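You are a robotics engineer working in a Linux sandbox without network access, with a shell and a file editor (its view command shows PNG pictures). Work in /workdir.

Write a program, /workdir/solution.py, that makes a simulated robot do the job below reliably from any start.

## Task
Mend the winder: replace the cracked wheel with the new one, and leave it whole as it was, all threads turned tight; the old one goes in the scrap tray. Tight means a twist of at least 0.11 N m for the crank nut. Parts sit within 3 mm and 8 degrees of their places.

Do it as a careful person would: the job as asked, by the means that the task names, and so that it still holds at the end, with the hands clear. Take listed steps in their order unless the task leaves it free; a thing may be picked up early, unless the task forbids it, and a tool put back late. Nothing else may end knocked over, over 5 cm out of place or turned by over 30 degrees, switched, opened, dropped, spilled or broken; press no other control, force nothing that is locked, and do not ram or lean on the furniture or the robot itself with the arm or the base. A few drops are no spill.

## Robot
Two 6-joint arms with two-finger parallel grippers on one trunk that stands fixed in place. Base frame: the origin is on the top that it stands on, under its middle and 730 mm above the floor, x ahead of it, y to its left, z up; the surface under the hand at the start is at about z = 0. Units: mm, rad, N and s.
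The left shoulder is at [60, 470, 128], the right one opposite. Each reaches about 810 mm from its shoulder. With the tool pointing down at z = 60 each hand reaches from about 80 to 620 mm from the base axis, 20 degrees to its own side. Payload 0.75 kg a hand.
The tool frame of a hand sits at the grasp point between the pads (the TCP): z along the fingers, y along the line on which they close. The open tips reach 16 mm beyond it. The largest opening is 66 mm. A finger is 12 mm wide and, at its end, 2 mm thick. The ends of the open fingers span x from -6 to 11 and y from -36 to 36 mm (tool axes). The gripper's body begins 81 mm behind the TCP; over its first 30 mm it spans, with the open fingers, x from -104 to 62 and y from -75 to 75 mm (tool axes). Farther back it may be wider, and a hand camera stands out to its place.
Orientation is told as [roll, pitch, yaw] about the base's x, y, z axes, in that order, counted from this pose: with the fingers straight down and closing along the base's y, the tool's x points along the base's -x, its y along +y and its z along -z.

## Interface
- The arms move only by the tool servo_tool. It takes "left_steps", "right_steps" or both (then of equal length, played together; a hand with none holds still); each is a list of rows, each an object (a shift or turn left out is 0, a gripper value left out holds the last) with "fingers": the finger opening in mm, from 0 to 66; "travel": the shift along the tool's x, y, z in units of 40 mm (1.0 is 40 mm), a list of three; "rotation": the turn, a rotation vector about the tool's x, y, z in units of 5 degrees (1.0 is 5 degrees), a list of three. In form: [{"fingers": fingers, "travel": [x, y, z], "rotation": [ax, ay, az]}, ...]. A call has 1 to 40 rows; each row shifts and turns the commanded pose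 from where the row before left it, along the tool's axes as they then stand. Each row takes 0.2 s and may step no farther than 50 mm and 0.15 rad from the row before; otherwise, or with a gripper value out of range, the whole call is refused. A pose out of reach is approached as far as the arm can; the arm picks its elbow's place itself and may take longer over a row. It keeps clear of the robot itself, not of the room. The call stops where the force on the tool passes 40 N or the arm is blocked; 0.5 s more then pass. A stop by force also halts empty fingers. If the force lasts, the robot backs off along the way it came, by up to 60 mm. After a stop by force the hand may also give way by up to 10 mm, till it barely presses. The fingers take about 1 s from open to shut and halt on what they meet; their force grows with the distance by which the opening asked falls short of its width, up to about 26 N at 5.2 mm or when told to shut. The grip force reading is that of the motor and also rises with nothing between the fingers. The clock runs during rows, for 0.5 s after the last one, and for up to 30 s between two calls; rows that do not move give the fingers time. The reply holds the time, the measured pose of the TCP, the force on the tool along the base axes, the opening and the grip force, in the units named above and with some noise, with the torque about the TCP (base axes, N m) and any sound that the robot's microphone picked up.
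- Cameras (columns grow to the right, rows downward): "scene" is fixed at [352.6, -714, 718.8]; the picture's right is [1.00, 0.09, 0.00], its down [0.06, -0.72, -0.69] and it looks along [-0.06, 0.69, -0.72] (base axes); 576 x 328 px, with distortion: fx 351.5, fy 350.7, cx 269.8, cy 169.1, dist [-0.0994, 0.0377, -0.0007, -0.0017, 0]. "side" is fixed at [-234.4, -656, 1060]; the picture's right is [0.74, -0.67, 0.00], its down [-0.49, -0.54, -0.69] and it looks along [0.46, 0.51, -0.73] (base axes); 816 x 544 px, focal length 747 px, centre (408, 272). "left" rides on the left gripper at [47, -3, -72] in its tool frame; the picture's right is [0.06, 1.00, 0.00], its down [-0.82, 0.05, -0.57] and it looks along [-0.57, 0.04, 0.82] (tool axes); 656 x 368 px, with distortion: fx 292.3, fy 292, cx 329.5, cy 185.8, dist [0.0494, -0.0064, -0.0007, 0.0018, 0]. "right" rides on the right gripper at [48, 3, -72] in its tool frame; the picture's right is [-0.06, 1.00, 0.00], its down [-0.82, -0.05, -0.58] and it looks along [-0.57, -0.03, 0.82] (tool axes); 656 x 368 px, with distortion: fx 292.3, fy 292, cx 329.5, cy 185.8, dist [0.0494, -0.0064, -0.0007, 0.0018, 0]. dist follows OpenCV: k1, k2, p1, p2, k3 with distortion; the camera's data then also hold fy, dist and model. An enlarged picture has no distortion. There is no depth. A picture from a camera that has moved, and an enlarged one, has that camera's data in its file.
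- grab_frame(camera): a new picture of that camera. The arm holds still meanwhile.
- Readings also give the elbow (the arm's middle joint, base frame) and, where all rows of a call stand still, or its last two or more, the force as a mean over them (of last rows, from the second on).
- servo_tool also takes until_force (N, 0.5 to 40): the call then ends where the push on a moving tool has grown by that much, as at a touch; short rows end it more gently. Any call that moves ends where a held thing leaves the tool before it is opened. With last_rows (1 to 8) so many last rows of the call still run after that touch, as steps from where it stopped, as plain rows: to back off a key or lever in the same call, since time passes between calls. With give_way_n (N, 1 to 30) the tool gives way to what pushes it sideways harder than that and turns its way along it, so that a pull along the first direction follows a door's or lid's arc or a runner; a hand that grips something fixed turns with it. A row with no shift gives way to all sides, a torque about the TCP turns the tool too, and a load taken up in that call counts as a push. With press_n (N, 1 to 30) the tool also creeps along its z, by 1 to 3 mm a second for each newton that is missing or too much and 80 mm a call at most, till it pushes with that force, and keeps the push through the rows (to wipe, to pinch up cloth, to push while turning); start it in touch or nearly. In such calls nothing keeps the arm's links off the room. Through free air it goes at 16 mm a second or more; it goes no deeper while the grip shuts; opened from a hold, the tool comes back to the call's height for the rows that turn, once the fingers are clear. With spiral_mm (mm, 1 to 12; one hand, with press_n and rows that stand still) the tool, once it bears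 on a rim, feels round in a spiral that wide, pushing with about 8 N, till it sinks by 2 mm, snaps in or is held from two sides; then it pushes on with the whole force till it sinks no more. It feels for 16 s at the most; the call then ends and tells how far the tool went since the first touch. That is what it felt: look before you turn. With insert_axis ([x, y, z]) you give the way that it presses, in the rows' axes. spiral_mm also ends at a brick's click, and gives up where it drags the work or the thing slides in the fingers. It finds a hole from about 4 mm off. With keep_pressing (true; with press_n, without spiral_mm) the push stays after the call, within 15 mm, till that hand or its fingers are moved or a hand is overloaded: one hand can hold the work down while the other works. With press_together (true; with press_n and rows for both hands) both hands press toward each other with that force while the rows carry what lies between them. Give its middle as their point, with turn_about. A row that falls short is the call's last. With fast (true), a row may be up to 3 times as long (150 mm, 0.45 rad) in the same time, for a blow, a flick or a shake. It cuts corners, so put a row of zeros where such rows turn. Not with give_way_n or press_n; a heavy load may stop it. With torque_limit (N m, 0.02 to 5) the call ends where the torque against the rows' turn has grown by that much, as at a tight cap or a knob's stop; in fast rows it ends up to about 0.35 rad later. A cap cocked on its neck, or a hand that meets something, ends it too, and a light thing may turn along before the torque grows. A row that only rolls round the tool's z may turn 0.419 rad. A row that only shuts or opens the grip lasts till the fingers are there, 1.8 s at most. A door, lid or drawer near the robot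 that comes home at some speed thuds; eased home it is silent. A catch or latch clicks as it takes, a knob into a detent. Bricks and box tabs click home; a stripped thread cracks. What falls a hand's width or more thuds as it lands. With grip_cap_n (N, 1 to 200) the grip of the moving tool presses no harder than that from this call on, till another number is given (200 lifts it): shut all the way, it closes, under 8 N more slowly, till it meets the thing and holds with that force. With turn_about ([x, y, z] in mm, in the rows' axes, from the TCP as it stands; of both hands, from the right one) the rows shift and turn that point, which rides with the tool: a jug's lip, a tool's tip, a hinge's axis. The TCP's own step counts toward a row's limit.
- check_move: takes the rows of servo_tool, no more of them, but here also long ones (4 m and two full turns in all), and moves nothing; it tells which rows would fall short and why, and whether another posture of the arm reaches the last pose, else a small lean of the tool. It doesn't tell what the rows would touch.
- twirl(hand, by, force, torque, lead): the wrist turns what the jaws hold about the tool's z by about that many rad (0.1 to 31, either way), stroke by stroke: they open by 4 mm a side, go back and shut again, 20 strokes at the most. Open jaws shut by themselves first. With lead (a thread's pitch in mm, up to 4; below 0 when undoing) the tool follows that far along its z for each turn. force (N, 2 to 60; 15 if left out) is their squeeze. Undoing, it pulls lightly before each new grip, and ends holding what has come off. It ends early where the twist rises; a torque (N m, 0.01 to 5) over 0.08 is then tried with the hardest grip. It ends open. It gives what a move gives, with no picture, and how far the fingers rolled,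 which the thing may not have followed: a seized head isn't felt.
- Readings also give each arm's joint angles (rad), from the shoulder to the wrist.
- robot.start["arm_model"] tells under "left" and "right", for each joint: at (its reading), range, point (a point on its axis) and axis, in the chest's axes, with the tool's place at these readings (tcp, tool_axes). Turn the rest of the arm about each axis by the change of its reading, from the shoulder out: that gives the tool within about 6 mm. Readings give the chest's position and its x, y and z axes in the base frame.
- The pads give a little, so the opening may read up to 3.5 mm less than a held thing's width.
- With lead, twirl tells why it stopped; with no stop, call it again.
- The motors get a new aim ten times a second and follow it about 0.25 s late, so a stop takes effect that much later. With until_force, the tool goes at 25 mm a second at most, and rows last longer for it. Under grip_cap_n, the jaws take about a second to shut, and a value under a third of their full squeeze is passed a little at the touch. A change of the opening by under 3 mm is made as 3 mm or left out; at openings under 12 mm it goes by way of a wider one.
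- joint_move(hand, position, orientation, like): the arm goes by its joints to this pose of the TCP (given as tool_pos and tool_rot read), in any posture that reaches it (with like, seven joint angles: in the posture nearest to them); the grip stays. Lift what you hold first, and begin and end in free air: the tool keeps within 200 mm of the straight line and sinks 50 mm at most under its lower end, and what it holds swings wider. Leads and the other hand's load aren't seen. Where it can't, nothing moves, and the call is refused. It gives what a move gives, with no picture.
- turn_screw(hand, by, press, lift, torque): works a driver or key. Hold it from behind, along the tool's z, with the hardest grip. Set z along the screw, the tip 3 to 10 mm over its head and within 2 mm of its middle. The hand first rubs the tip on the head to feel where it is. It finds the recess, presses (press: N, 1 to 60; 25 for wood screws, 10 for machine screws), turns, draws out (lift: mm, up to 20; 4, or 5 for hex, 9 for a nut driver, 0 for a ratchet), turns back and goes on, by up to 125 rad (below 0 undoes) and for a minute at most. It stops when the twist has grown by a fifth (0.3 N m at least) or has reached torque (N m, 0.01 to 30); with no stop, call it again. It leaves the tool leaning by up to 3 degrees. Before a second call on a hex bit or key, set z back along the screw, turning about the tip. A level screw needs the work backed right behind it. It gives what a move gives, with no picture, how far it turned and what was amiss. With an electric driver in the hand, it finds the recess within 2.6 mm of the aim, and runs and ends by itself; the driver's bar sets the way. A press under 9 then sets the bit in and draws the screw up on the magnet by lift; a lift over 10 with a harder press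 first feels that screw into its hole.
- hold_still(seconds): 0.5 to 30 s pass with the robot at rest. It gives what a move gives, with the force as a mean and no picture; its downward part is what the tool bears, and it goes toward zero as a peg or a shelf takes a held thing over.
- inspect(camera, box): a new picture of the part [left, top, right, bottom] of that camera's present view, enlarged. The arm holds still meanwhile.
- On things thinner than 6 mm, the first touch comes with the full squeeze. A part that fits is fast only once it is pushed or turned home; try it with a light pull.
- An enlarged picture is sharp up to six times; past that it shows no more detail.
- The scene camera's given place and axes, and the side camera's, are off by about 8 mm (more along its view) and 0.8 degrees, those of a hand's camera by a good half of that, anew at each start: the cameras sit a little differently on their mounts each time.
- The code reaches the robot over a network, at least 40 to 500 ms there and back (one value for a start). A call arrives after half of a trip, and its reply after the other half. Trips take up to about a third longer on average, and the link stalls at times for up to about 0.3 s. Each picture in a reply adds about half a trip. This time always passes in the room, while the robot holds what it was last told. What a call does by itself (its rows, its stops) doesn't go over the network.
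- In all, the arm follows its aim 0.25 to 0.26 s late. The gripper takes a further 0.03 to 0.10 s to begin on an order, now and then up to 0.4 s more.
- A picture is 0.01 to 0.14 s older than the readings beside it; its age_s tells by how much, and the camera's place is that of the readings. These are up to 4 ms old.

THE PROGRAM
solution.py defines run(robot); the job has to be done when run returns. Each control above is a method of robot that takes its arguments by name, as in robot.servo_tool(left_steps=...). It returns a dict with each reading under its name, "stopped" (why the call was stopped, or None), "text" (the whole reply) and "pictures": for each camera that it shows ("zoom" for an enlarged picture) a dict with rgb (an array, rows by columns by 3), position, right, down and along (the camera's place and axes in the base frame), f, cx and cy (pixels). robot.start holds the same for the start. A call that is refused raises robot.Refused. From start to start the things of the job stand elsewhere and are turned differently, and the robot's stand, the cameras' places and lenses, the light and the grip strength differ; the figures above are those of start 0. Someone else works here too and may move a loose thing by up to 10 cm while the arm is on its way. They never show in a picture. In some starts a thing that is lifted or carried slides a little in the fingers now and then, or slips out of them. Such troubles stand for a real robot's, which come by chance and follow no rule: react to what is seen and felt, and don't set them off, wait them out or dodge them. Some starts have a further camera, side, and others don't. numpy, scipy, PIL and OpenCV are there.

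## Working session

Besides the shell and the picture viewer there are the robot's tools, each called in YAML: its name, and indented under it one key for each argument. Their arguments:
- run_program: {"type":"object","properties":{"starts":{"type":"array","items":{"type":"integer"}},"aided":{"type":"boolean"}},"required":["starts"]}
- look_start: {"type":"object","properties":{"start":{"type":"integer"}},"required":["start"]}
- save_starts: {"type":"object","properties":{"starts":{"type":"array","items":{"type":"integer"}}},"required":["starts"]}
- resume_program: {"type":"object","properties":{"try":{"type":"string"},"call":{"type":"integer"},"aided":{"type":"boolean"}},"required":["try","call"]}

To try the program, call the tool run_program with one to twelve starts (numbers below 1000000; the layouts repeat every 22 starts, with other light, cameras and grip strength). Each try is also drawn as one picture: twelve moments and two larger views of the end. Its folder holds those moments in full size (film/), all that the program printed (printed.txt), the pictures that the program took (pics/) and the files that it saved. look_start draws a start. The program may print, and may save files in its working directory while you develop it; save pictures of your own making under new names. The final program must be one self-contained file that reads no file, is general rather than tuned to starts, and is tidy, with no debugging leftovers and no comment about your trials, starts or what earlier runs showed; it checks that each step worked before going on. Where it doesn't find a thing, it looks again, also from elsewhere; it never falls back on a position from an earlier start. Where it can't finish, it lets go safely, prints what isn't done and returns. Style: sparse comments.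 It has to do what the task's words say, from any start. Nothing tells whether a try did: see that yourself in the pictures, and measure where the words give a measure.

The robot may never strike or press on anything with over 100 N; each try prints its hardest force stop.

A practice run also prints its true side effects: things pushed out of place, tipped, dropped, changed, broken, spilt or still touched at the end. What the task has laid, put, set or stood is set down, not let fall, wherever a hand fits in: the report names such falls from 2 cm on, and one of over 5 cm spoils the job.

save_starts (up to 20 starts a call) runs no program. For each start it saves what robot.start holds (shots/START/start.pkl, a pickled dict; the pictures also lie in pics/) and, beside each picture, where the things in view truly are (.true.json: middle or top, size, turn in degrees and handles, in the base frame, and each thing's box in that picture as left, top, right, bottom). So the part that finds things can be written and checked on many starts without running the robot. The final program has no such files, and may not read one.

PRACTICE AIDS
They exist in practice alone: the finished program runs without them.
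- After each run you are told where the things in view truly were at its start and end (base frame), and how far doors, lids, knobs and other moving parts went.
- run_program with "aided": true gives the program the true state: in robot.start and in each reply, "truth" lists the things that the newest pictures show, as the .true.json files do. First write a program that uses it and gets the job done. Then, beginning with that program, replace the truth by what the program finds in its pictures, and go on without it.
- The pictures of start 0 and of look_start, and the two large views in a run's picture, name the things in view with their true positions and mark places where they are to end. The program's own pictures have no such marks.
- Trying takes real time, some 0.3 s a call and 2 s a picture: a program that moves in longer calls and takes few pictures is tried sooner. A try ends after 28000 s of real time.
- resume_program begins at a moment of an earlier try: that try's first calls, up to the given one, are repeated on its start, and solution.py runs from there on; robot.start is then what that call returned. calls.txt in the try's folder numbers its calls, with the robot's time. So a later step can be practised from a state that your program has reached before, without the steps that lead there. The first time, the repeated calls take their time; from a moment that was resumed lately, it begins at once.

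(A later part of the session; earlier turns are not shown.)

```bash
cd /workdir && cat src/a_geo.py src/b_models.py src/c_vision.py
```

```text
"""Replace the cracked wheel of the ball winder.

Every part is located by laying a 3-D model on the edges in a hand camera's picture.
Looks at the winder also calibrate the arms. Units: mm and rad; a pose is a 4 x 4 matrix.
"""
from collections import Counter
from dataclasses import dataclass
from itertools import accumulate

import cv2
import numpy as np
from scipy.optimize import linprog
from scipy.spatial.distance import cdist
from scipy.spatial.transform import Rotation


class Trouble(Exception):
    """A step did not work."""


# ---------------------------------------------------------------- geometry

EYE = np.eye(4)
DOWN = np.diag([-1.0, 1.0, -1.0])
QUARTER = np.pi / 2


def turn(vector):
    return cv2.Rodrigues(np.asarray(vector, float))[0]


def axis_angle(R):
    return Rotation.from_matrix(R).as_rotvec()


def pose(p=(0, 0, 0), R=EYE[:3, :3]):
    T = np.eye(4)
    T[:3, :3], T[:3, 3] = R, p
    return T


def flat(x=0, y=0, z=0, yaw=0):
    return pose((x, y, z), turn([0, 0, yaw]))


def inv(T):
    return pose(-T[:3, :3].T @ T[:3, 3], T[:3, :3].T)


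def apply(T, points):
    return np.asarray(points, float) @ T[:3, :3].T + T[:3, 3]


def twist(d):
    return pose(d[:3], turn(d[3:]))


def between(A, B):
    D = inv(A) @ B
    return np.r_[D[:3, 3], axis_angle(D[:3, :3])]


def raised(T, height):
    return flat(z=height) @ T


def heading(T):
    return np.arctan2(T[1, 0] - T[0, 1], T[0, 0] + T[1, 1])


def tilt(T):
    return np.arccos(np.clip(abs(T[2, 2]), 0, 1))


def wrap(angle, period=2 * np.pi):
    return (angle + period / 2) % period - period / 2


def spread(xy, z, tip, yaw):
    return np.diag(np.square([xy, xy, z, tip, tip, yaw]))


def grid(*lines):
    return np.stack(np.meshgrid(*lines), -1).reshape(-1, len(lines))


def cheapest(options, costs):
    """The option whose costs add up to the least; `costs` yields them one by one."""
    best, least = None, np.inf
    for option in options:
        for total in accumulate(costs(option)):
            if total >= least:
                break
        else:
            best, least = option, total
    return best


def unit(v):
    return v / (np.linalg.norm(v, axis=-1, keepdims=True) + 1e-12)


# ---------------------------------------------------------------- models of the things

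# A tone is log(R/G), log(B/G) and the log of the brightness relative to the table.
PALETTE = {
    "table": (0, 0, 0), "board": (-0.4, 0, -0.8), "plate": (0.4, -0.3, -0.7),
    "red": (0.9, -0.08, -0.8), "yellow": (0.14, -0.48, -0.2), "wood": (0.18, -0.33, -0.15),
    "brass": (0.25, -0.95, -0.4), "dark": (0, 0, -1.3), "white": (0, 0, 0.1),
    "drum": (0.04, -0.08, -0.2), "blue": (-0.35, 0.35, -0.8),
    "plate in glare": (0.17, -0.05, -0.4), "any ground": (-0.15, 0, -0.6), "any pale": (0.04, -0.13, -0.2),
}
COLOUR = {name: i for i, name in enumerate(PALETTE)}
TONES = np.array(list(PALETTE.values()), np.float32)
FAR, NEAR = -1, 1
BOARD_TOP, TRAY_FLOOR, HANDLE = 8, 12, 49.5
WHEEL_SEAT, CRANK_SEAT, BOSS_TOP, NUT_SEAT, THREAD_END, STUD_TOP = 30, 58, 68, 69, 75, 80


def ring(radius, count, x=0, y=0):
    angle = (np.arange(count) + 0.5) * 2 * np.pi / count
    outward = np.c_[np.cos(angle), np.sin(angle)]
    return outward * radius + [x, y], outward


def rectangle(half_width, y0, y1, counts, margin):
    corners = np.array([[-half_width, y0], [half_width, y0], [half_width, y1], [-half_width, y1]], float)
    points, outward = [], []
    for i in range(4):
        a, b = corners[i], corners[(i + 1) % 4]
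        t = unit(b - a)
        points.append(np.linspace(a + margin * t, b - margin * t, counts[i % 2]))
        outward.append(np.tile([t[1], -t[0]], (counts[i % 2], 1)))
    return np.vstack(points), np.vstack(outward)


def edge_rows(points, outward, tangent, inside, outside=None, side=0, weight=1.0):
    rows = np.zeros((len(points), 13))
    rows[:, :3], rows[:, 3:6], rows[:, 6:9] = points, outward, tangent
    rows[:, 9:] = COLOUR[inside], COLOUR.get(outside, -1), side, weight
    return rows


class Model:
    """Solids that tell what hides what, and the edges that are sought in pictures."""

    def __init__(self):
        self.solids, self.lines, self.rods = [], [], []

    def box(self, low, high, colour, at=EYE, is_round=False):
        low, high = np.array(low, float), np.array(high, float)
        self.solids.append((at @ pose((low + high) / 2), (high - low) / 2, is_round, COLOUR[colour]))

    def cylinder(self, radius, z0, z1, colour, at=EYE):
        self.box([-radius, -radius, z0], [radius, radius, z1], colour, at, True)

    def outline(self, shape, z, inside, outside=None, side=0, weight=1.0, at=EYE):
        points, outward = shape
        outward = np.c_[outward, np.zeros(len(points))] @ at[:3, :3].T
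        points = apply(at, np.c_[points, np.full(len(points), z)])
        self.lines.append(edge_rows(points, outward, np.cross(at[:3, 2], outward), inside, outside, side, weight))

    def rod(self, r0, r1, z0, z1, colour, count, at=EYE):
        self.rods.append((r0, r1, z0, z1, colour, count, at))

    def corners(self):
        return np.vstack([apply(at, grid([-1, 1], [-1, 1], [-1, 1]) * half) for at, half, _, _ in self.solids])

    def moved(self, T):
        m, R = Model(), T[:3, :3].T
        m.solids = [(T @ at, *rest) for at, *rest in self.solids]
        m.rods = [(*rest, T @ at) for *rest, at in self.rods]
        m.lines = [np.c_[apply(T, r[:, :3]), r[:, 3:6] @ R, r[:, 6:9] @ R, r[:, 9:]] for r in self.lines]
        return m

    def gaps(self, points):
        gaps = []
        for at, half, is_round, _ in self.solids:
            p = np.abs(apply(inv(at), points))
            if is_round:
                p = np.c_[np.hypot(p[:, 0], p[:, 1]), np.zeros(len(p)), p[:, 2]]
            gaps.append(np.linalg.norm(np.maximum(p - half, 0), axis=1))
        return np.array(gaps)

    def distance(self, points):
        return self.gaps(points).min(0)

    def skin(self, count=260):
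        """Points spread evenly over the surface, with their normals and colours."""
        corners = self.corners()
        points = np.random.default_rng(0).uniform(corners.min(0) - 1, corners.max(0) + 1, (20000, 3))
        points = points[abs(self.distance(points) - 0.5) < 0.45][:count]
        normals = unit(np.array([self.distance(points + d) - self.distance(points - d) for d in np.eye(3) / 50]).T)
        return points - normals / 2, normals, np.array([solid[3] for solid in self.solids])[self.gaps(points).argmin(0)]

    def edges(self, eye):
        rows = list(self.lines)
        for r0, r1, z0, z1, colour, count, at in self.rods:
            x, y, z = apply(inv(at), eye)
            cosine = (r0 + (r1 - r0) * (z - z0) / (z1 - z0)) / (np.hypot(x, y) + 1e-9)
            for sign in (1, -1):
                angle = np.arctan2(y, x) + sign * np.arccos(np.clip(cosine, -1, 1))
                out = np.array([np.cos(angle), np.sin(angle), 0])
                a, b = apply(at, [out * r0 + [0, 0, z0], out * r1 + [0, 0, z1]])
                rows.append(edge_rows(np.linspace(a, b, count), at[:3, :3] @ out, unit(b - a), colour,
                                      weight=float(abs(cosine) < 0.7)))
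        return np.vstack(rows)


def board_model():
    """The parts board, and the space behind it that the leaflet or the wall may take up."""
    m = Model()
    m.box([-110, -440, 0], [110, 340, 8], "board")
    m.box([0, -700, 0], [150, 600, 330], "white", pose((130, 0, 0), turn([0, 0.63, 0])))
    return m


def winder_model(wheel=None):
    """The origin is on the table under the axle; the spindle stands toward -y."""
    m = Model()
    m.box([-65, -175, 12], [65, 75, 25], "plate")
    plate = rectangle(65, -175, 75, (26, 50), 4)
    m.outline(plate, 25, "plate", side=FAR)
    m.outline(plate, 13.8, "plate", side=NEAR, weight=0.3)
    for x in (-53.1, 53.1):
        for y in (-163, 63.1):
            m.outline(ring(3.85, 12, x, y), 27.2, "white", "plate")
    drum = pose((0, -91.6, 0))
    m.cylinder(36, 26, 44.4, "drum", drum)
    m.cylinder(15, 44, 76, "drum", drum)
    m.outline(ring(36, 60), 44.4, "drum", side=FAR, at=drum)
    spindle = pose((0, -101.9, 81.2), turn([0.52, 0, 0]))
    m.cylinder(41.8, -3, 1, "red", spindle)
    m.cylinder(19, 0, 89, "red", spindle)
    m.outline(ring(41.8, 60), -1, "red", at=spindle)
    m.rod(20.7, 17.05, 11, 84, "red", 14, spindle)
    m.cylinder(3.5, 26, STUD_TOP, "drum")
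    m.cylinder(5, 26, 150, "drum", pose((38, -157, 0)))
    if wheel:
        wheel_model(wheel, m, flat(z=WHEEL_SEAT))
    else:
        m.cylinder(16, 26, WHEEL_SEAT, "white")
        m.outline(ring(16, 48), WHEEL_SEAT, "white", "plate in glare", side=FAR)
        m.outline(ring(16, 48), WHEEL_SEAT, "white", "plate in glare", side=NEAR, weight=0.3)
        m.outline(ring(2.1, 16), STUD_TOP, "white", "plate in glare")
    return m


def wheel_model(colour, m=None, at=EYE):
    m = m or Model()
    m.cylinder(55, 0.5, 10.5, "dark", at)
    m.cylinder(51.1, 0, 12, colour, at)
    m.cylinder(20, 12, 28, colour, at)
    m.box([-9, -9, 28], [9, 9, 38], colour, at)
    m.outline(ring(51.1, 96), 12, "any pale", "dark", at=at)
    m.outline(ring(55, 64), 10.2, "dark", side=FAR, weight=0.3, at=at)
    if at is EYE:
        m.outline(ring(4.2, 24), 38, colour, colour)
    return m


def crank_model():
    """The origin is under the middle of the square hole; the handle stands toward +y."""
    m = Model()
    for x0, y0, x1, y1 in ((-16, -17, 16, -9.5), (-16, 9.5, 16, 60), (-16, -10, -9.5, 10), (9.5, -10, 16, 10)):
        m.box([x0, y0, 0], [x1, y1, 10], "wood")
    points, outward = rectangle(9.5, -9.5, 9.5, (10, 10), 1.5)
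    for shape in (rectangle(16, -17, 60, (14, 30), 2), (points, -outward)):
        m.outline(shape, 9.7, "wood", side=FAR)
        m.outline(shape, 0.3, "wood", side=NEAR)
    handle = pose((0, HANDLE, 0))
    m.cylinder(8.6, 10, 52, "plate", handle)
    m.rod(8.6, 8.6, 18, 42, "plate", 10, handle)
    return m


def nut_model(top=True, underside=False):
    """The underside has a collar."""
    m = Model()
    m.cylinder(12.3, 3, 14, "brass")
    m.cylinder(8.5, 0, 3, "brass")
    upper, lower = [(12.05, 64, 14, 1), (4, 32, 14, 1)], [(12.05, 64, 3, 1), (8.9, 24, 0, 0.2), (4, 32, 0, 1)]
    for radius, count, z, weight in upper * top + lower * underside:
        m.outline(ring(radius, count), z, "brass", "brass", weight=weight)
    if top and underside:
        m.rod(12.8, 12.8, 5, 12, "brass", 6)
    return m


def tray_model():
    m = Model()
    m.box([-79, -79, 0], [79, 79, TRAY_FLOOR - BOARD_TOP], "blue")
    for side in range(4):
        m.box([76, -79, 0], [79, 79, 29], "blue", flat(yaw=side * QUARTER))
    return m


def finger_model(gap):
    m = Model()
    for sign in (1, -1):
        for a, b, outward, count in (((6.5, 0, 16), (-0.2, 0, 16), (0, -1, 0), 10),
                                     ((8.47, 2.28, 14.2), (13.85, 15.29, -14), (1, 0, 0), 20),
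                                     ((-2.32, 0.15, 14.2), (-12.38, 2.89, -14), (0, -1, 0), 20)):
            a, b = (np.add([a, b], [0, gap / 2, 0])) * [1, sign, 1]
            m.lines.append(edge_rows(np.linspace(a, b, count), np.multiply(outward, [1, sign, 1]),
                                     unit(b - a), "dark", "any ground"))
    return m


FINGER_OUTLINE = np.array([(8.1, 0, 16), (8.1, 1.5, 16), (14.8, 17.6, -19), (15.5, 110, -19),
                           (-40, 110, -60), (-29, 7, -60), (-1.7, 0, 16)])


def hand_points(gap):
    finger = np.array([(-2, 1, 15), (7, 1, 15), (-8, 2, 0), (11, 9, 0), (-14, 3, -19), (15, 18, -19),
                       (-28, 8, -55), (20, 35, -55)]) + [0, gap / 2, 0]
    body = grid(np.linspace(-104, 62, 9), np.linspace(-75, 75, 8), [-81, -111])
    camera, wrist = grid([40, 68], [-22, 0, 22], [-62]), grid([-35, 35], [-35, 35], [-160, -230])
    return np.vstack([finger, finger * [1, -1, 1], body, camera, wrist])


# ---------------------------------------------------------------- vision

def tone(rgb):
    level = np.log(rgb + 8)
    return np.stack([level[..., 0] - level[..., 1], level[..., 2] - level[..., 1], level.mean(-1)], -1)


class View:
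    def __init__(self, picture):
        self.rgb = cv2.GaussianBlur(picture["rgb"].astype(np.float32), (0, 0), 0.7)
        self.size = np.array(self.rgb.shape[1::-1])
        axes = np.array([picture["right"], picture["down"], picture["along"]]).T
        self.told = pose(picture["position"], Rotation.from_matrix(axes).as_matrix())
        self.focal = np.array([picture["f"], picture.get("fy", picture["f"])])
        self.centre = np.array([picture["cx"], picture["cy"]]) - 0.5
        self.dist = np.array(picture.get("dist", np.zeros(5)), float)
        self.clear = np.ones(self.rgb.shape[:2], np.float32)
        self.tones = tone(cv2.GaussianBlur(self.rgb, (0, 0), 0.8))
        self.tones[..., 2] -= np.percentile(self.tones[..., 2], 92)

    def project(self, points):
        n = points[..., :2] / np.maximum(points[..., 2:], 1e-3)
        if self.dist.any():
            k1, k2, p1, p2 = self.dist[:4]
            x, y = n[..., 0], n[..., 1]
            r = np.minimum(x * x + y * y, 3)
            gain = 1 + k1 * r + k2 * r * r
            n = np.stack([x * gain + 2 * p1 * x * y + p2 * (r + 2 * x * x),
                          y * gain + p1 * (r + 2 * y * y) + 2 * p2 * x * y], -1)
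        return n * self.focal + self.centre

    def rays(self, pixels):
        rays = np.c_[(pixels - self.centre) / self.focal, np.ones(len(pixels))]
        for _ in range(5 if self.dist.any() else 0):
            rays[:, :2] += (pixels - self.project(rays)) / self.focal
        return rays

    def hide(self, corners):
        points = np.vstack([np.linspace(a, b, 8) for a, b in zip(corners, np.roll(corners, -1, 0))])
        cover = np.zeros(self.clear.shape, np.uint8)
        cv2.fillPoly(cover, [np.clip(self.project(points), -9999, 9999).round().astype(np.int32)], 1)
        self.clear *= 1 - cv2.dilate(cover, np.ones((11, 11)))

    def hide_fingers(self, mount, gap):
        for sign in (1, -1):
            self.hide(apply(inv(mount), (FINGER_OUTLINE + [0, gap / 2, 0]) * [1, sign, 1]))

    def from_above(self, at, half_size, step):
        """The tones on the x-y plane of `at` (camera frame), and where that plane is seen."""
        line = np.arange(-round(half_size / step), round(half_size / step) + 1) * step
        points = apply(at, np.stack([*np.meshgrid(line, line), np.zeros((len(line),) * 2)], -1))
        pixels = np.clip(self.project(points), -99, 9999)
        return sample(self.tones, pixels), sample(self.clear, pixels) * (points[..., 2] > 10), line


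def sample(image, pixels):
    pixels = pixels.astype(np.float32)
    return cv2.remap(image, pixels[..., 0], pixels[..., 1], cv2.INTER_LINEAR)


def likeness(tones, colour):
    """How well the hue matches, from 0 to 1."""
    hue = np.array(PALETTE[colour][:2], np.float32)
    size = np.linalg.norm(hue)
    if size < 0.1:
        return np.exp(-np.square(tones[..., :2] / 0.16).sum(-1) / 2)
< truncated lines 388-402 >
...1), np.maximum(a, b).min(1)
            if is_round:
                A, B = np.square(d[:, :2]).sum(1), d[:, :2] @ eye[:2]
                root = np.sqrt(np.maximum(B * B - A * (eye[:2] @ eye[:2] - half[0] ** 2), 0))
                enter, leave = np.maximum(enter, (-B - root) / A), np.minimum(leave, (root - B) / A)
            hit = (enter < leave) & (enter > 0) & (enter < depth)
            depth[hit], colour[hit] = enter[hit], paint
    return depth, colour


def surface(scene, points):
    """The height of what lies uppermost at each (x, y); here the scene's poses are in the base frame."""
    far = 1e6
    to_eye = inv(pose((0, 0, far), DOWN))
    rays = apply(to_eye, np.c_[points, np.zeros(len(points))]) / far
    return np.maximum(far - cast([(model, to_eye @ T) for model, T in scene], rays)[0], 0)


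class Relief:
    """A map of the heights round a place, with thin things left out."""

    def __init__(self, scene, centre):
        line = np.arange(-250, 251, 2.5)
        self.corner = centre + line[0]
        heights = surface(scene, centre + grid(line, line)).reshape(len(line), -1).astype(np.float32)
        self.heights = cv2.erode(heights, np.ones((3, 3)))

    def under(self, points):
        cell = np.clip((points[..., :2] - self.corner) / 2.5 + 0.5, 0, len(self.heights) - 1).astype(int)
        return self.heights[cell[..., 1], cell[..., 0]]

    def lay(self, points, places):
        """Poses that just touch the ground, given (x, y, yaw, tip about x, tip about y) of the points' middle."""
        poses = np.tile(EYE, (len(places), 1, 1))
        poses[:, :3, :3] = Rotation.from_euler("zxy", places[:, 2:]).as_matrix()
        poses[:, :2, 3] = places[:, :2] - poses[:, :2, :3] @ points.mean(0)
        points = points @ poses[:, :3, :3].transpose(0, 2, 1) + poses[:, None, :3, 3]
        poses[:, 2, 3] = (self.under(points) - points[..., 2]).max(1)
        return poses

    def ways_to_lie(self, stance, place):
        """Level; and where there is a step in the ground, also as given and propped up on that step."""
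        T = self.lay(stance.skin[0], place[None])[0]
        sole = apply(T, stance.sole)[:, :2]
        offsets = sole - sole.mean(0)
        near = self.under(np.vstack([sole, sole + 10 * unit(offsets)])).reshape(2, -1)
        poses = [flat(*T[:2, 3], z, heading(T)) for z in {near[0].max(), near.min()}]
        if np.ptp(near) > 1:
            uphill = unit((near - near.mean()).sum(0) @ offsets)
            tips = np.arcsin(min(1.25 * np.ptp(near) / np.ptp(offsets @ uphill), 0.8)) * uphill[::-1] * [1, -1]
            poses += [T, self.lay(stance.skin[0], np.r_[place[:3], tips][None])[0]]
        return poses


def visible_edges(view, model, T, others):
    rows = model.edges(inv(T)[:3, 3])
    points, outward = apply(T, rows[:, :3]), rows[:, 3:6] @ T[:3, :3].T
    pixels = view.project(points)
    tangent = unit(view.project(points + 0.1 * rows[:, 6:9] @ T[:3, :3].T) - pixels)
    normal = tangent[:, ::-1] * [1, -1]
    normal *= np.sign(((view.project(points + 0.1 * outward) - pixels) * normal).sum(1))[:, None]
    keep = (points[:, 2] > 20) & (pixels > 5).all(1) & (pixels < view.size - 6).all(1)
    upward = np.cross(rows[:, 3:6], rows[:, 6:9]) @ T[:3, :3].T
    keep &= (rows[:, 11] * (outward * points).sum(1) * (upward * points).sum(1) >= 0) & (rows[:, 12] > 0)
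    pixels = np.clip(pixels, 0, view.size)
    keep &= sample(view.clear, pixels[None])[0] > 0.5
    scene = [(model, T), *others]
    probe = max(3, 1.0 * view.focal[0] / np.median(points[:, 2]))
    inner_depth, _ = cast(scene, view.rays(pixels - probe * normal))
    outer_depth, behind = cast(scene, view.rays(pixels + probe * normal))
    keep &= np.minimum(inner_depth, outer_depth) > points[:, 2] * (1 - 4 * probe / view.focal[0]) - 3
    step = TONES[np.where(rows[:, 10] < 0, behind, rows[:, 10]).astype(int)] - TONES[rows[:, 9].astype(int)]
    contrast = step * [1, 1, 0.12]
    strength = (contrast * step).sum(1)
    shiny = rows[:, 9] == rows[:, 10]
    keep &= shiny | (strength > 0.015)
    return rows[keep], pixels[keep], normal[keep], contrast[keep] / (strength[keep, None] + 1e-9)


def seek_edges(view, pixels, normal, contrast, reach):
    """How far along each normal the expected step in tone (any step, if none is given) lies."""
    offsets = np.arange(-reach - 3, reach + 3.01, 0.5)
    line = pixels[:, None] + offsets[None, :, None] * normal[:, None]
    sideways = (normal[:, ::-1] * [1, -1])[:, None]
    profile = sum(sample(view.rgb, line + k * sideways) for k in (-1.2, 0, 1.2)) / 3
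    tones = tone(profile)
    step = (tones[:, 9:-3] + tones[:, 10:-2] - tones[:, 2:-10] - tones[:, 3:-9]) / 2
    rise = np.where(contrast.any(1, keepdims=True), (step * contrast[:, None]).sum(-1),
                    np.linalg.norm(step * [2.5, 2.5, 2], axis=-1))
    offsets = offsets[6:-6]
    peak = np.zeros(rise.shape, bool)
    peak[:, 1:-1] = (rise[:, 1:-1] >= rise[:, :-2]) & (rise[:, 1:-1] >= rise[:, 2:])
    score = peak * np.minimum(rise, 1) * (1 - 0.5 * (offsets / reach) ** 2)
    i, j = np.arange(len(pixels)), score.argmax(1)
    ramp = profile[i[:, None], j[:, None] + np.arange(13)]
    first = ramp[:, :2].mean(1, keepdims=True)
    change = ramp[:, -2:].mean(1, keepdims=True) - first
    part = np.clip(((ramp - first) * change).sum(-1) / (np.square(change).sum(-1) + 1e-6), 0, 1)
    return offsets[j] + np.clip((0.5 - part).sum(1) / 2, -1.5, 1.5), (score[i, j] > 0) & (rise[i, j] > 0.25)


@dataclass
class Fit:
    pose: np.ndarray
    cov: np.ndarray
    count: int = 0
    share: float = 0.0


def fit_edges(view, model, expected, cov, others=(), start=None, reach=5):
    """The model's pose in the camera that best suits both its edges and what was expected."""
    T = expected if start is None else start
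    reach = max(reach * view.focal[0] / np.linalg.norm(T[:3, 3]), 8)
    prior = np.linalg.inv(cov)
    nudges = [(twist(axis * h), h) for axis, h in zip(np.eye(6), [1e-2] * 3 + [1e-4] * 3)]
    for span in [r for r in (40, 28, 20, 12, 8, 5) if r <= reach] + [3.5, 3]:
        rows, pixels, normal, contrast = visible_edges(view, model, T, others)
        if len(rows) < 12:
            return Fit(expected, cov)
        offset, found = seek_edges(view, pixels, normal, contrast, span)
        goal = pixels + offset[:, None] * normal

        def misses(at):
            return ((goal - view.project(apply(at, rows[:, :3]))) * normal).sum(1)

        for i in range(4):
            miss = misses(T)
            slope = np.stack([(miss - misses(T @ nudge)) / h for nudge, h in nudges], 1)
            scale = max(span / (2 + i), 0.8)
            weight = found * rows[:, 12] / (1 + (miss / scale) ** 2) ** 2 / (1.5 * scale) ** 2
            information = slope.T @ (slope * weight[:, None]) + prior
            T = T @ twist(np.linalg.solve(information, slope.T @ (weight * miss) - prior @ between(expected, T)))
    good = found & (np.abs(miss) < 1.3 + view.focal[0] / 1500)
    return Fit(T, np.linalg.inv(information), int(good.sum()), float(np.average(good, weights=rows[:, 12])))


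def best_fit(view, model, expected, cov, others, reach, starts=()):
    """Fit from the expected pose; unless that is plainly right, from other starts as well."""
    fits = []
    for start in [*starts, expected] + [expected @ flat(*xy) for xy in ring(0.8 * reach, 5)[0]]:
        fits.append(fit_edges(view, model, expected, cov, others, start, reach))
        if fits[-1].share > 0.85:
            break
    return max(fits, key=lambda fit: fit.count * fit.share)


def match_patterns(views, patterns, centre, half_size, yaws, step=2.5, count=3):
    """The best places (x, y, yaw) for flat patterns of tone, seen in (view, camera pose) pairs."""
    scores = 0
    for view, camera in views:
        for height, size, feature, shape in patterns:
            tones, seen, line = view.from_above(inv(camera) @ flat(*centre, height), half_size + size, step)
            image = (feature(tones) * seen).astype(np.float32)
            n = round(size / step)
            x, y = np.meshgrid(*[np.arange(-n, n + 1) * step] * 2)
            layers = []
            for yaw in yaws:
                kernel = shape(x * np.cos(yaw) + y * np.sin(yaw), y * np.cos(yaw) - x * np.sin(yaw)).astype(np.float32)
                kernel /= np.where(kernel < 0, max(-kernel[kernel < 0].sum(), 1), kernel[kernel > 0].sum())
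                layers.append(cv2.filter2D(image, -1, kernel))
            middle, m = len(line) // 2, int(half_size / step)
            scores = scores + np.array(layers)[:, middle - m:middle + m + 1, middle - m:middle + m + 1]
    line = np.arange(-m, m + 1) * step
    places = []
    for _ in range(count):
        k, i, j = np.unravel_index(scores.argmax(), scores.shape)
        places.append((scores[k, i, j], centre[0] + line[j], centre[1] + line[i], yaws[k]))
        scores[:, max(i - 8, 0):i + 9, max(j - 8, 0):j + 9] = -9
    return places


def colour_gains(view, scene):
    """For each pixel and colour: how much better that colour explains it than what is known to stand there."""
    pixels = grid(*[np.arange(1, n, 3) for n in view.size])
    known = cast(scene, view.rays(pixels))[1].astype(np.uint8).reshape(len(np.unique(pixels[:, 1])), -1)
    known = cv2.resize(known, tuple(view.size), interpolation=cv2.INTER_NEAREST)
    like = [likeness(view.tones, colour) for colour in PALETTE]
    explained = np.max([cv2.dilate(np.uint8(known == i), np.ones((5, 5))) * each for i, each in enumerate(like)], 0)
    return [((each - np.maximum(explained, 0.35)) * view.clear).astype(np.float32) for each in like]


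def colour_score(view, gains, skin, poses):
    """How much of the picture a part with this skin would explain in each of the poses (camera frame)."""
    points, normals, colours = skin
    R = poses[:, :3, :3].transpose(0, 2, 1)
    seen = points @ R + poses[:, None, :3, 3]
    area = np.maximum(-(normals @ R * unit(seen)).sum(-1), 0) / np.square(seen).sum(-1)
    pixels = np.clip(view.project(seen), -9, 9999)
    return sum((area[:, colours == c] * sample(gains[c], pixels[:, colours == c])).sum(1)
               for c in np.unique(colours)) / len(points) * 4


def search(score, centre, span, step):
    """The best score and the numbers that give it, found by an ever narrower random search."""
    random = np.random.default_rng(0)
    crowd = centre + random.uniform(-1, 1, (3000, len(span))) * span
    for scale in np.geomspace(1, 0.12, 10):
        best = crowd[np.argsort(-score(crowd))[:40]]
        crowd = np.vstack([best, np.repeat(best, 10, 0) + random.normal(size=(400, len(span))) * step * scale])
    return score(best[:1])[0], best[0]


def dark_outline(view, model, expected):
    """The pose, shifted from the expected one, in which the model's edges best part the dark from the light."""
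    rows, _, normal, _ = visible_edges(view, model, expected, ())
    level = np.clip(view.tones[..., 2], -1.6, -0.4)

    def score(shifts):
        pixels = np.clip(view.project(apply(expected, rows[:, :3] + shifts[:, None])), 8, view.size - 9)
        return (sample(level, pixels + 5 * normal) - sample(level, pixels - 5 * normal)).mean(1)

    return expected @ flat(*search(score, np.zeros(3), [21, 15, 28], [3, 2, 4])[1])


def disc(inner, outer, gap=3):
    return lambda x, y: 1.0 * (np.hypot(x, y) < inner) - (abs(np.hypot(x, y) - (inner + gap + outer) / 2)
                                                         < (outer - inner - gap) / 2)


def slab(half_width, y0, y1, border):
    def shape(x, y):
        beyond = np.maximum(abs(x) - half_width, np.maximum(y0 - y, y - y1))
        return 1.0 * (beyond < 0) - ((beyond > 3) & (beyond < border))
    return shape


def rim(inner, outer):
    return lambda x, y: 1.0 * (abs(np.hypot(x, y) - (inner + outer) / 2) < (outer - inner) / 2) - (
        abs(np.hypot(x, y) - inner + 8) < 5)


def hue_of(*colours):
    return lambda tones: np.max([likeness(tones, colour) for colour in colours], 0)


def blueness(tones):
    return likeness(tones, "blue") - np.maximum(hue_of("board", "plate")(tones), brightness(tones)) / 2


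def off_board(tones):
    return -likeness(tones, "board")


def darkness(tones):
    return np.clip(-tones[..., 2], 0, 1.5)


def brightness(tones):
    return likeness(tones, "white") * np.clip(1 + tones[..., 2], 0, 1)


def whiteness(tones):
    return brightness(tones) - 2 * likeness(tones, "yellow")


def zoom_box(lens, points, margin=14):
    pixels = lens.project(points)
    low, high = pixels.min(0) - margin, pixels.max(0) + margin
    half = np.maximum((high - low) / 2, [90, 50])
    half = np.minimum(np.maximum(half, half[::-1] * [1.2, 0.56]), lens.size / 2)
    middle = np.clip((low + high) / 2, half, lens.size - half)
    return np.r_[middle - half, middle + half].round()


def boss_yaw(view, wheel):
    """How far the square boss is turned in the wheel's frame (camera pose), and how clear that is."""
    step = 0.15
    tones, seen, line = view.from_above(wheel @ flat(z=37.7), 14, step)
    image = cv2.GaussianBlur(tones[..., 2], (0, 0), 1.2)
    gx, gy = cv2.Scharr(image, -1, 1, 0) * seen, cv2.Scharr(image, -1, 0, 1) * seen
    yaws = np.radians(np.arange(0, 360))
    out = np.c_[np.cos(yaws), np.sin(yaws)]
    sides = []
    for half in np.arange(8, 10.1, 0.25):
        points = half * out[:, None] + np.linspace(-7, 7, 29)[None, :, None] * (out[:, ::-1] * [-1, 1])[:, None]
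        pixels = (points - line[0]) / step
        sides.append(np.abs(np.median(sample(gx, pixels) * out[:, :1] + sample(gy, pixels) * out[:, 1:], 1)))
    score = np.sqrt(np.max(sides, 0)).reshape(4, 90).sum(0)
    score = score + np.roll(score, 1) + np.roll(score, -1)
    return wrap(yaws[score.argmax()], np.pi / 2), score.max() / (np.median(score) + 1e-9)


def mirrored(wheel):
    """The other pose (camera frame) in which a wheel's rim looks the same."""
    near = 51.1 * unit(inv(wheel)[:2, 3])
    axis = unit(unit(apply(wheel, [[*near, 12], [*-near, 12]])).sum(0))
    return pose(R=turn(np.pi * axis)) @ wheel


def is_reversed(view, nut):
    """Whether the nut (camera pose) shows a collar where its top should be, or a smooth face for its underside."""
    eye = unit(inv(nut)[:3, 3] - [0, 0, 7])
    radii, roughness = np.arange(5.6, 11, 0.1), []
    spokes = ring(1, 90)[0][:, None] * radii[:, None]
    for z in (11, 14) if eye[2] > 0 else (0, 3):
        pixels = view.project(apply(nut, np.dstack([spokes, np.full(spokes.shape[:2], z)])))
        clear = sample(view.clear, pixels).min(1) > 0.5
        if abs(eye[2]) < 0.4 or clear.mean() < 0.5:
            return False
        level = cv2.blur(np.log(sample(view.rgb, pixels)[clear, :, :2] + 8).mean(-1), (1, 5))
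        roughness.append(np.percentile(np.sqrt(np.polyfit(radii, level.T, 2, full=True)[1] / len(radii)), 70))
    say('roughness', np.round(roughness, 3) * 1e3, eye)  # dev
    return (min(roughness) > 0.021) == (eye[2] > 0)
```

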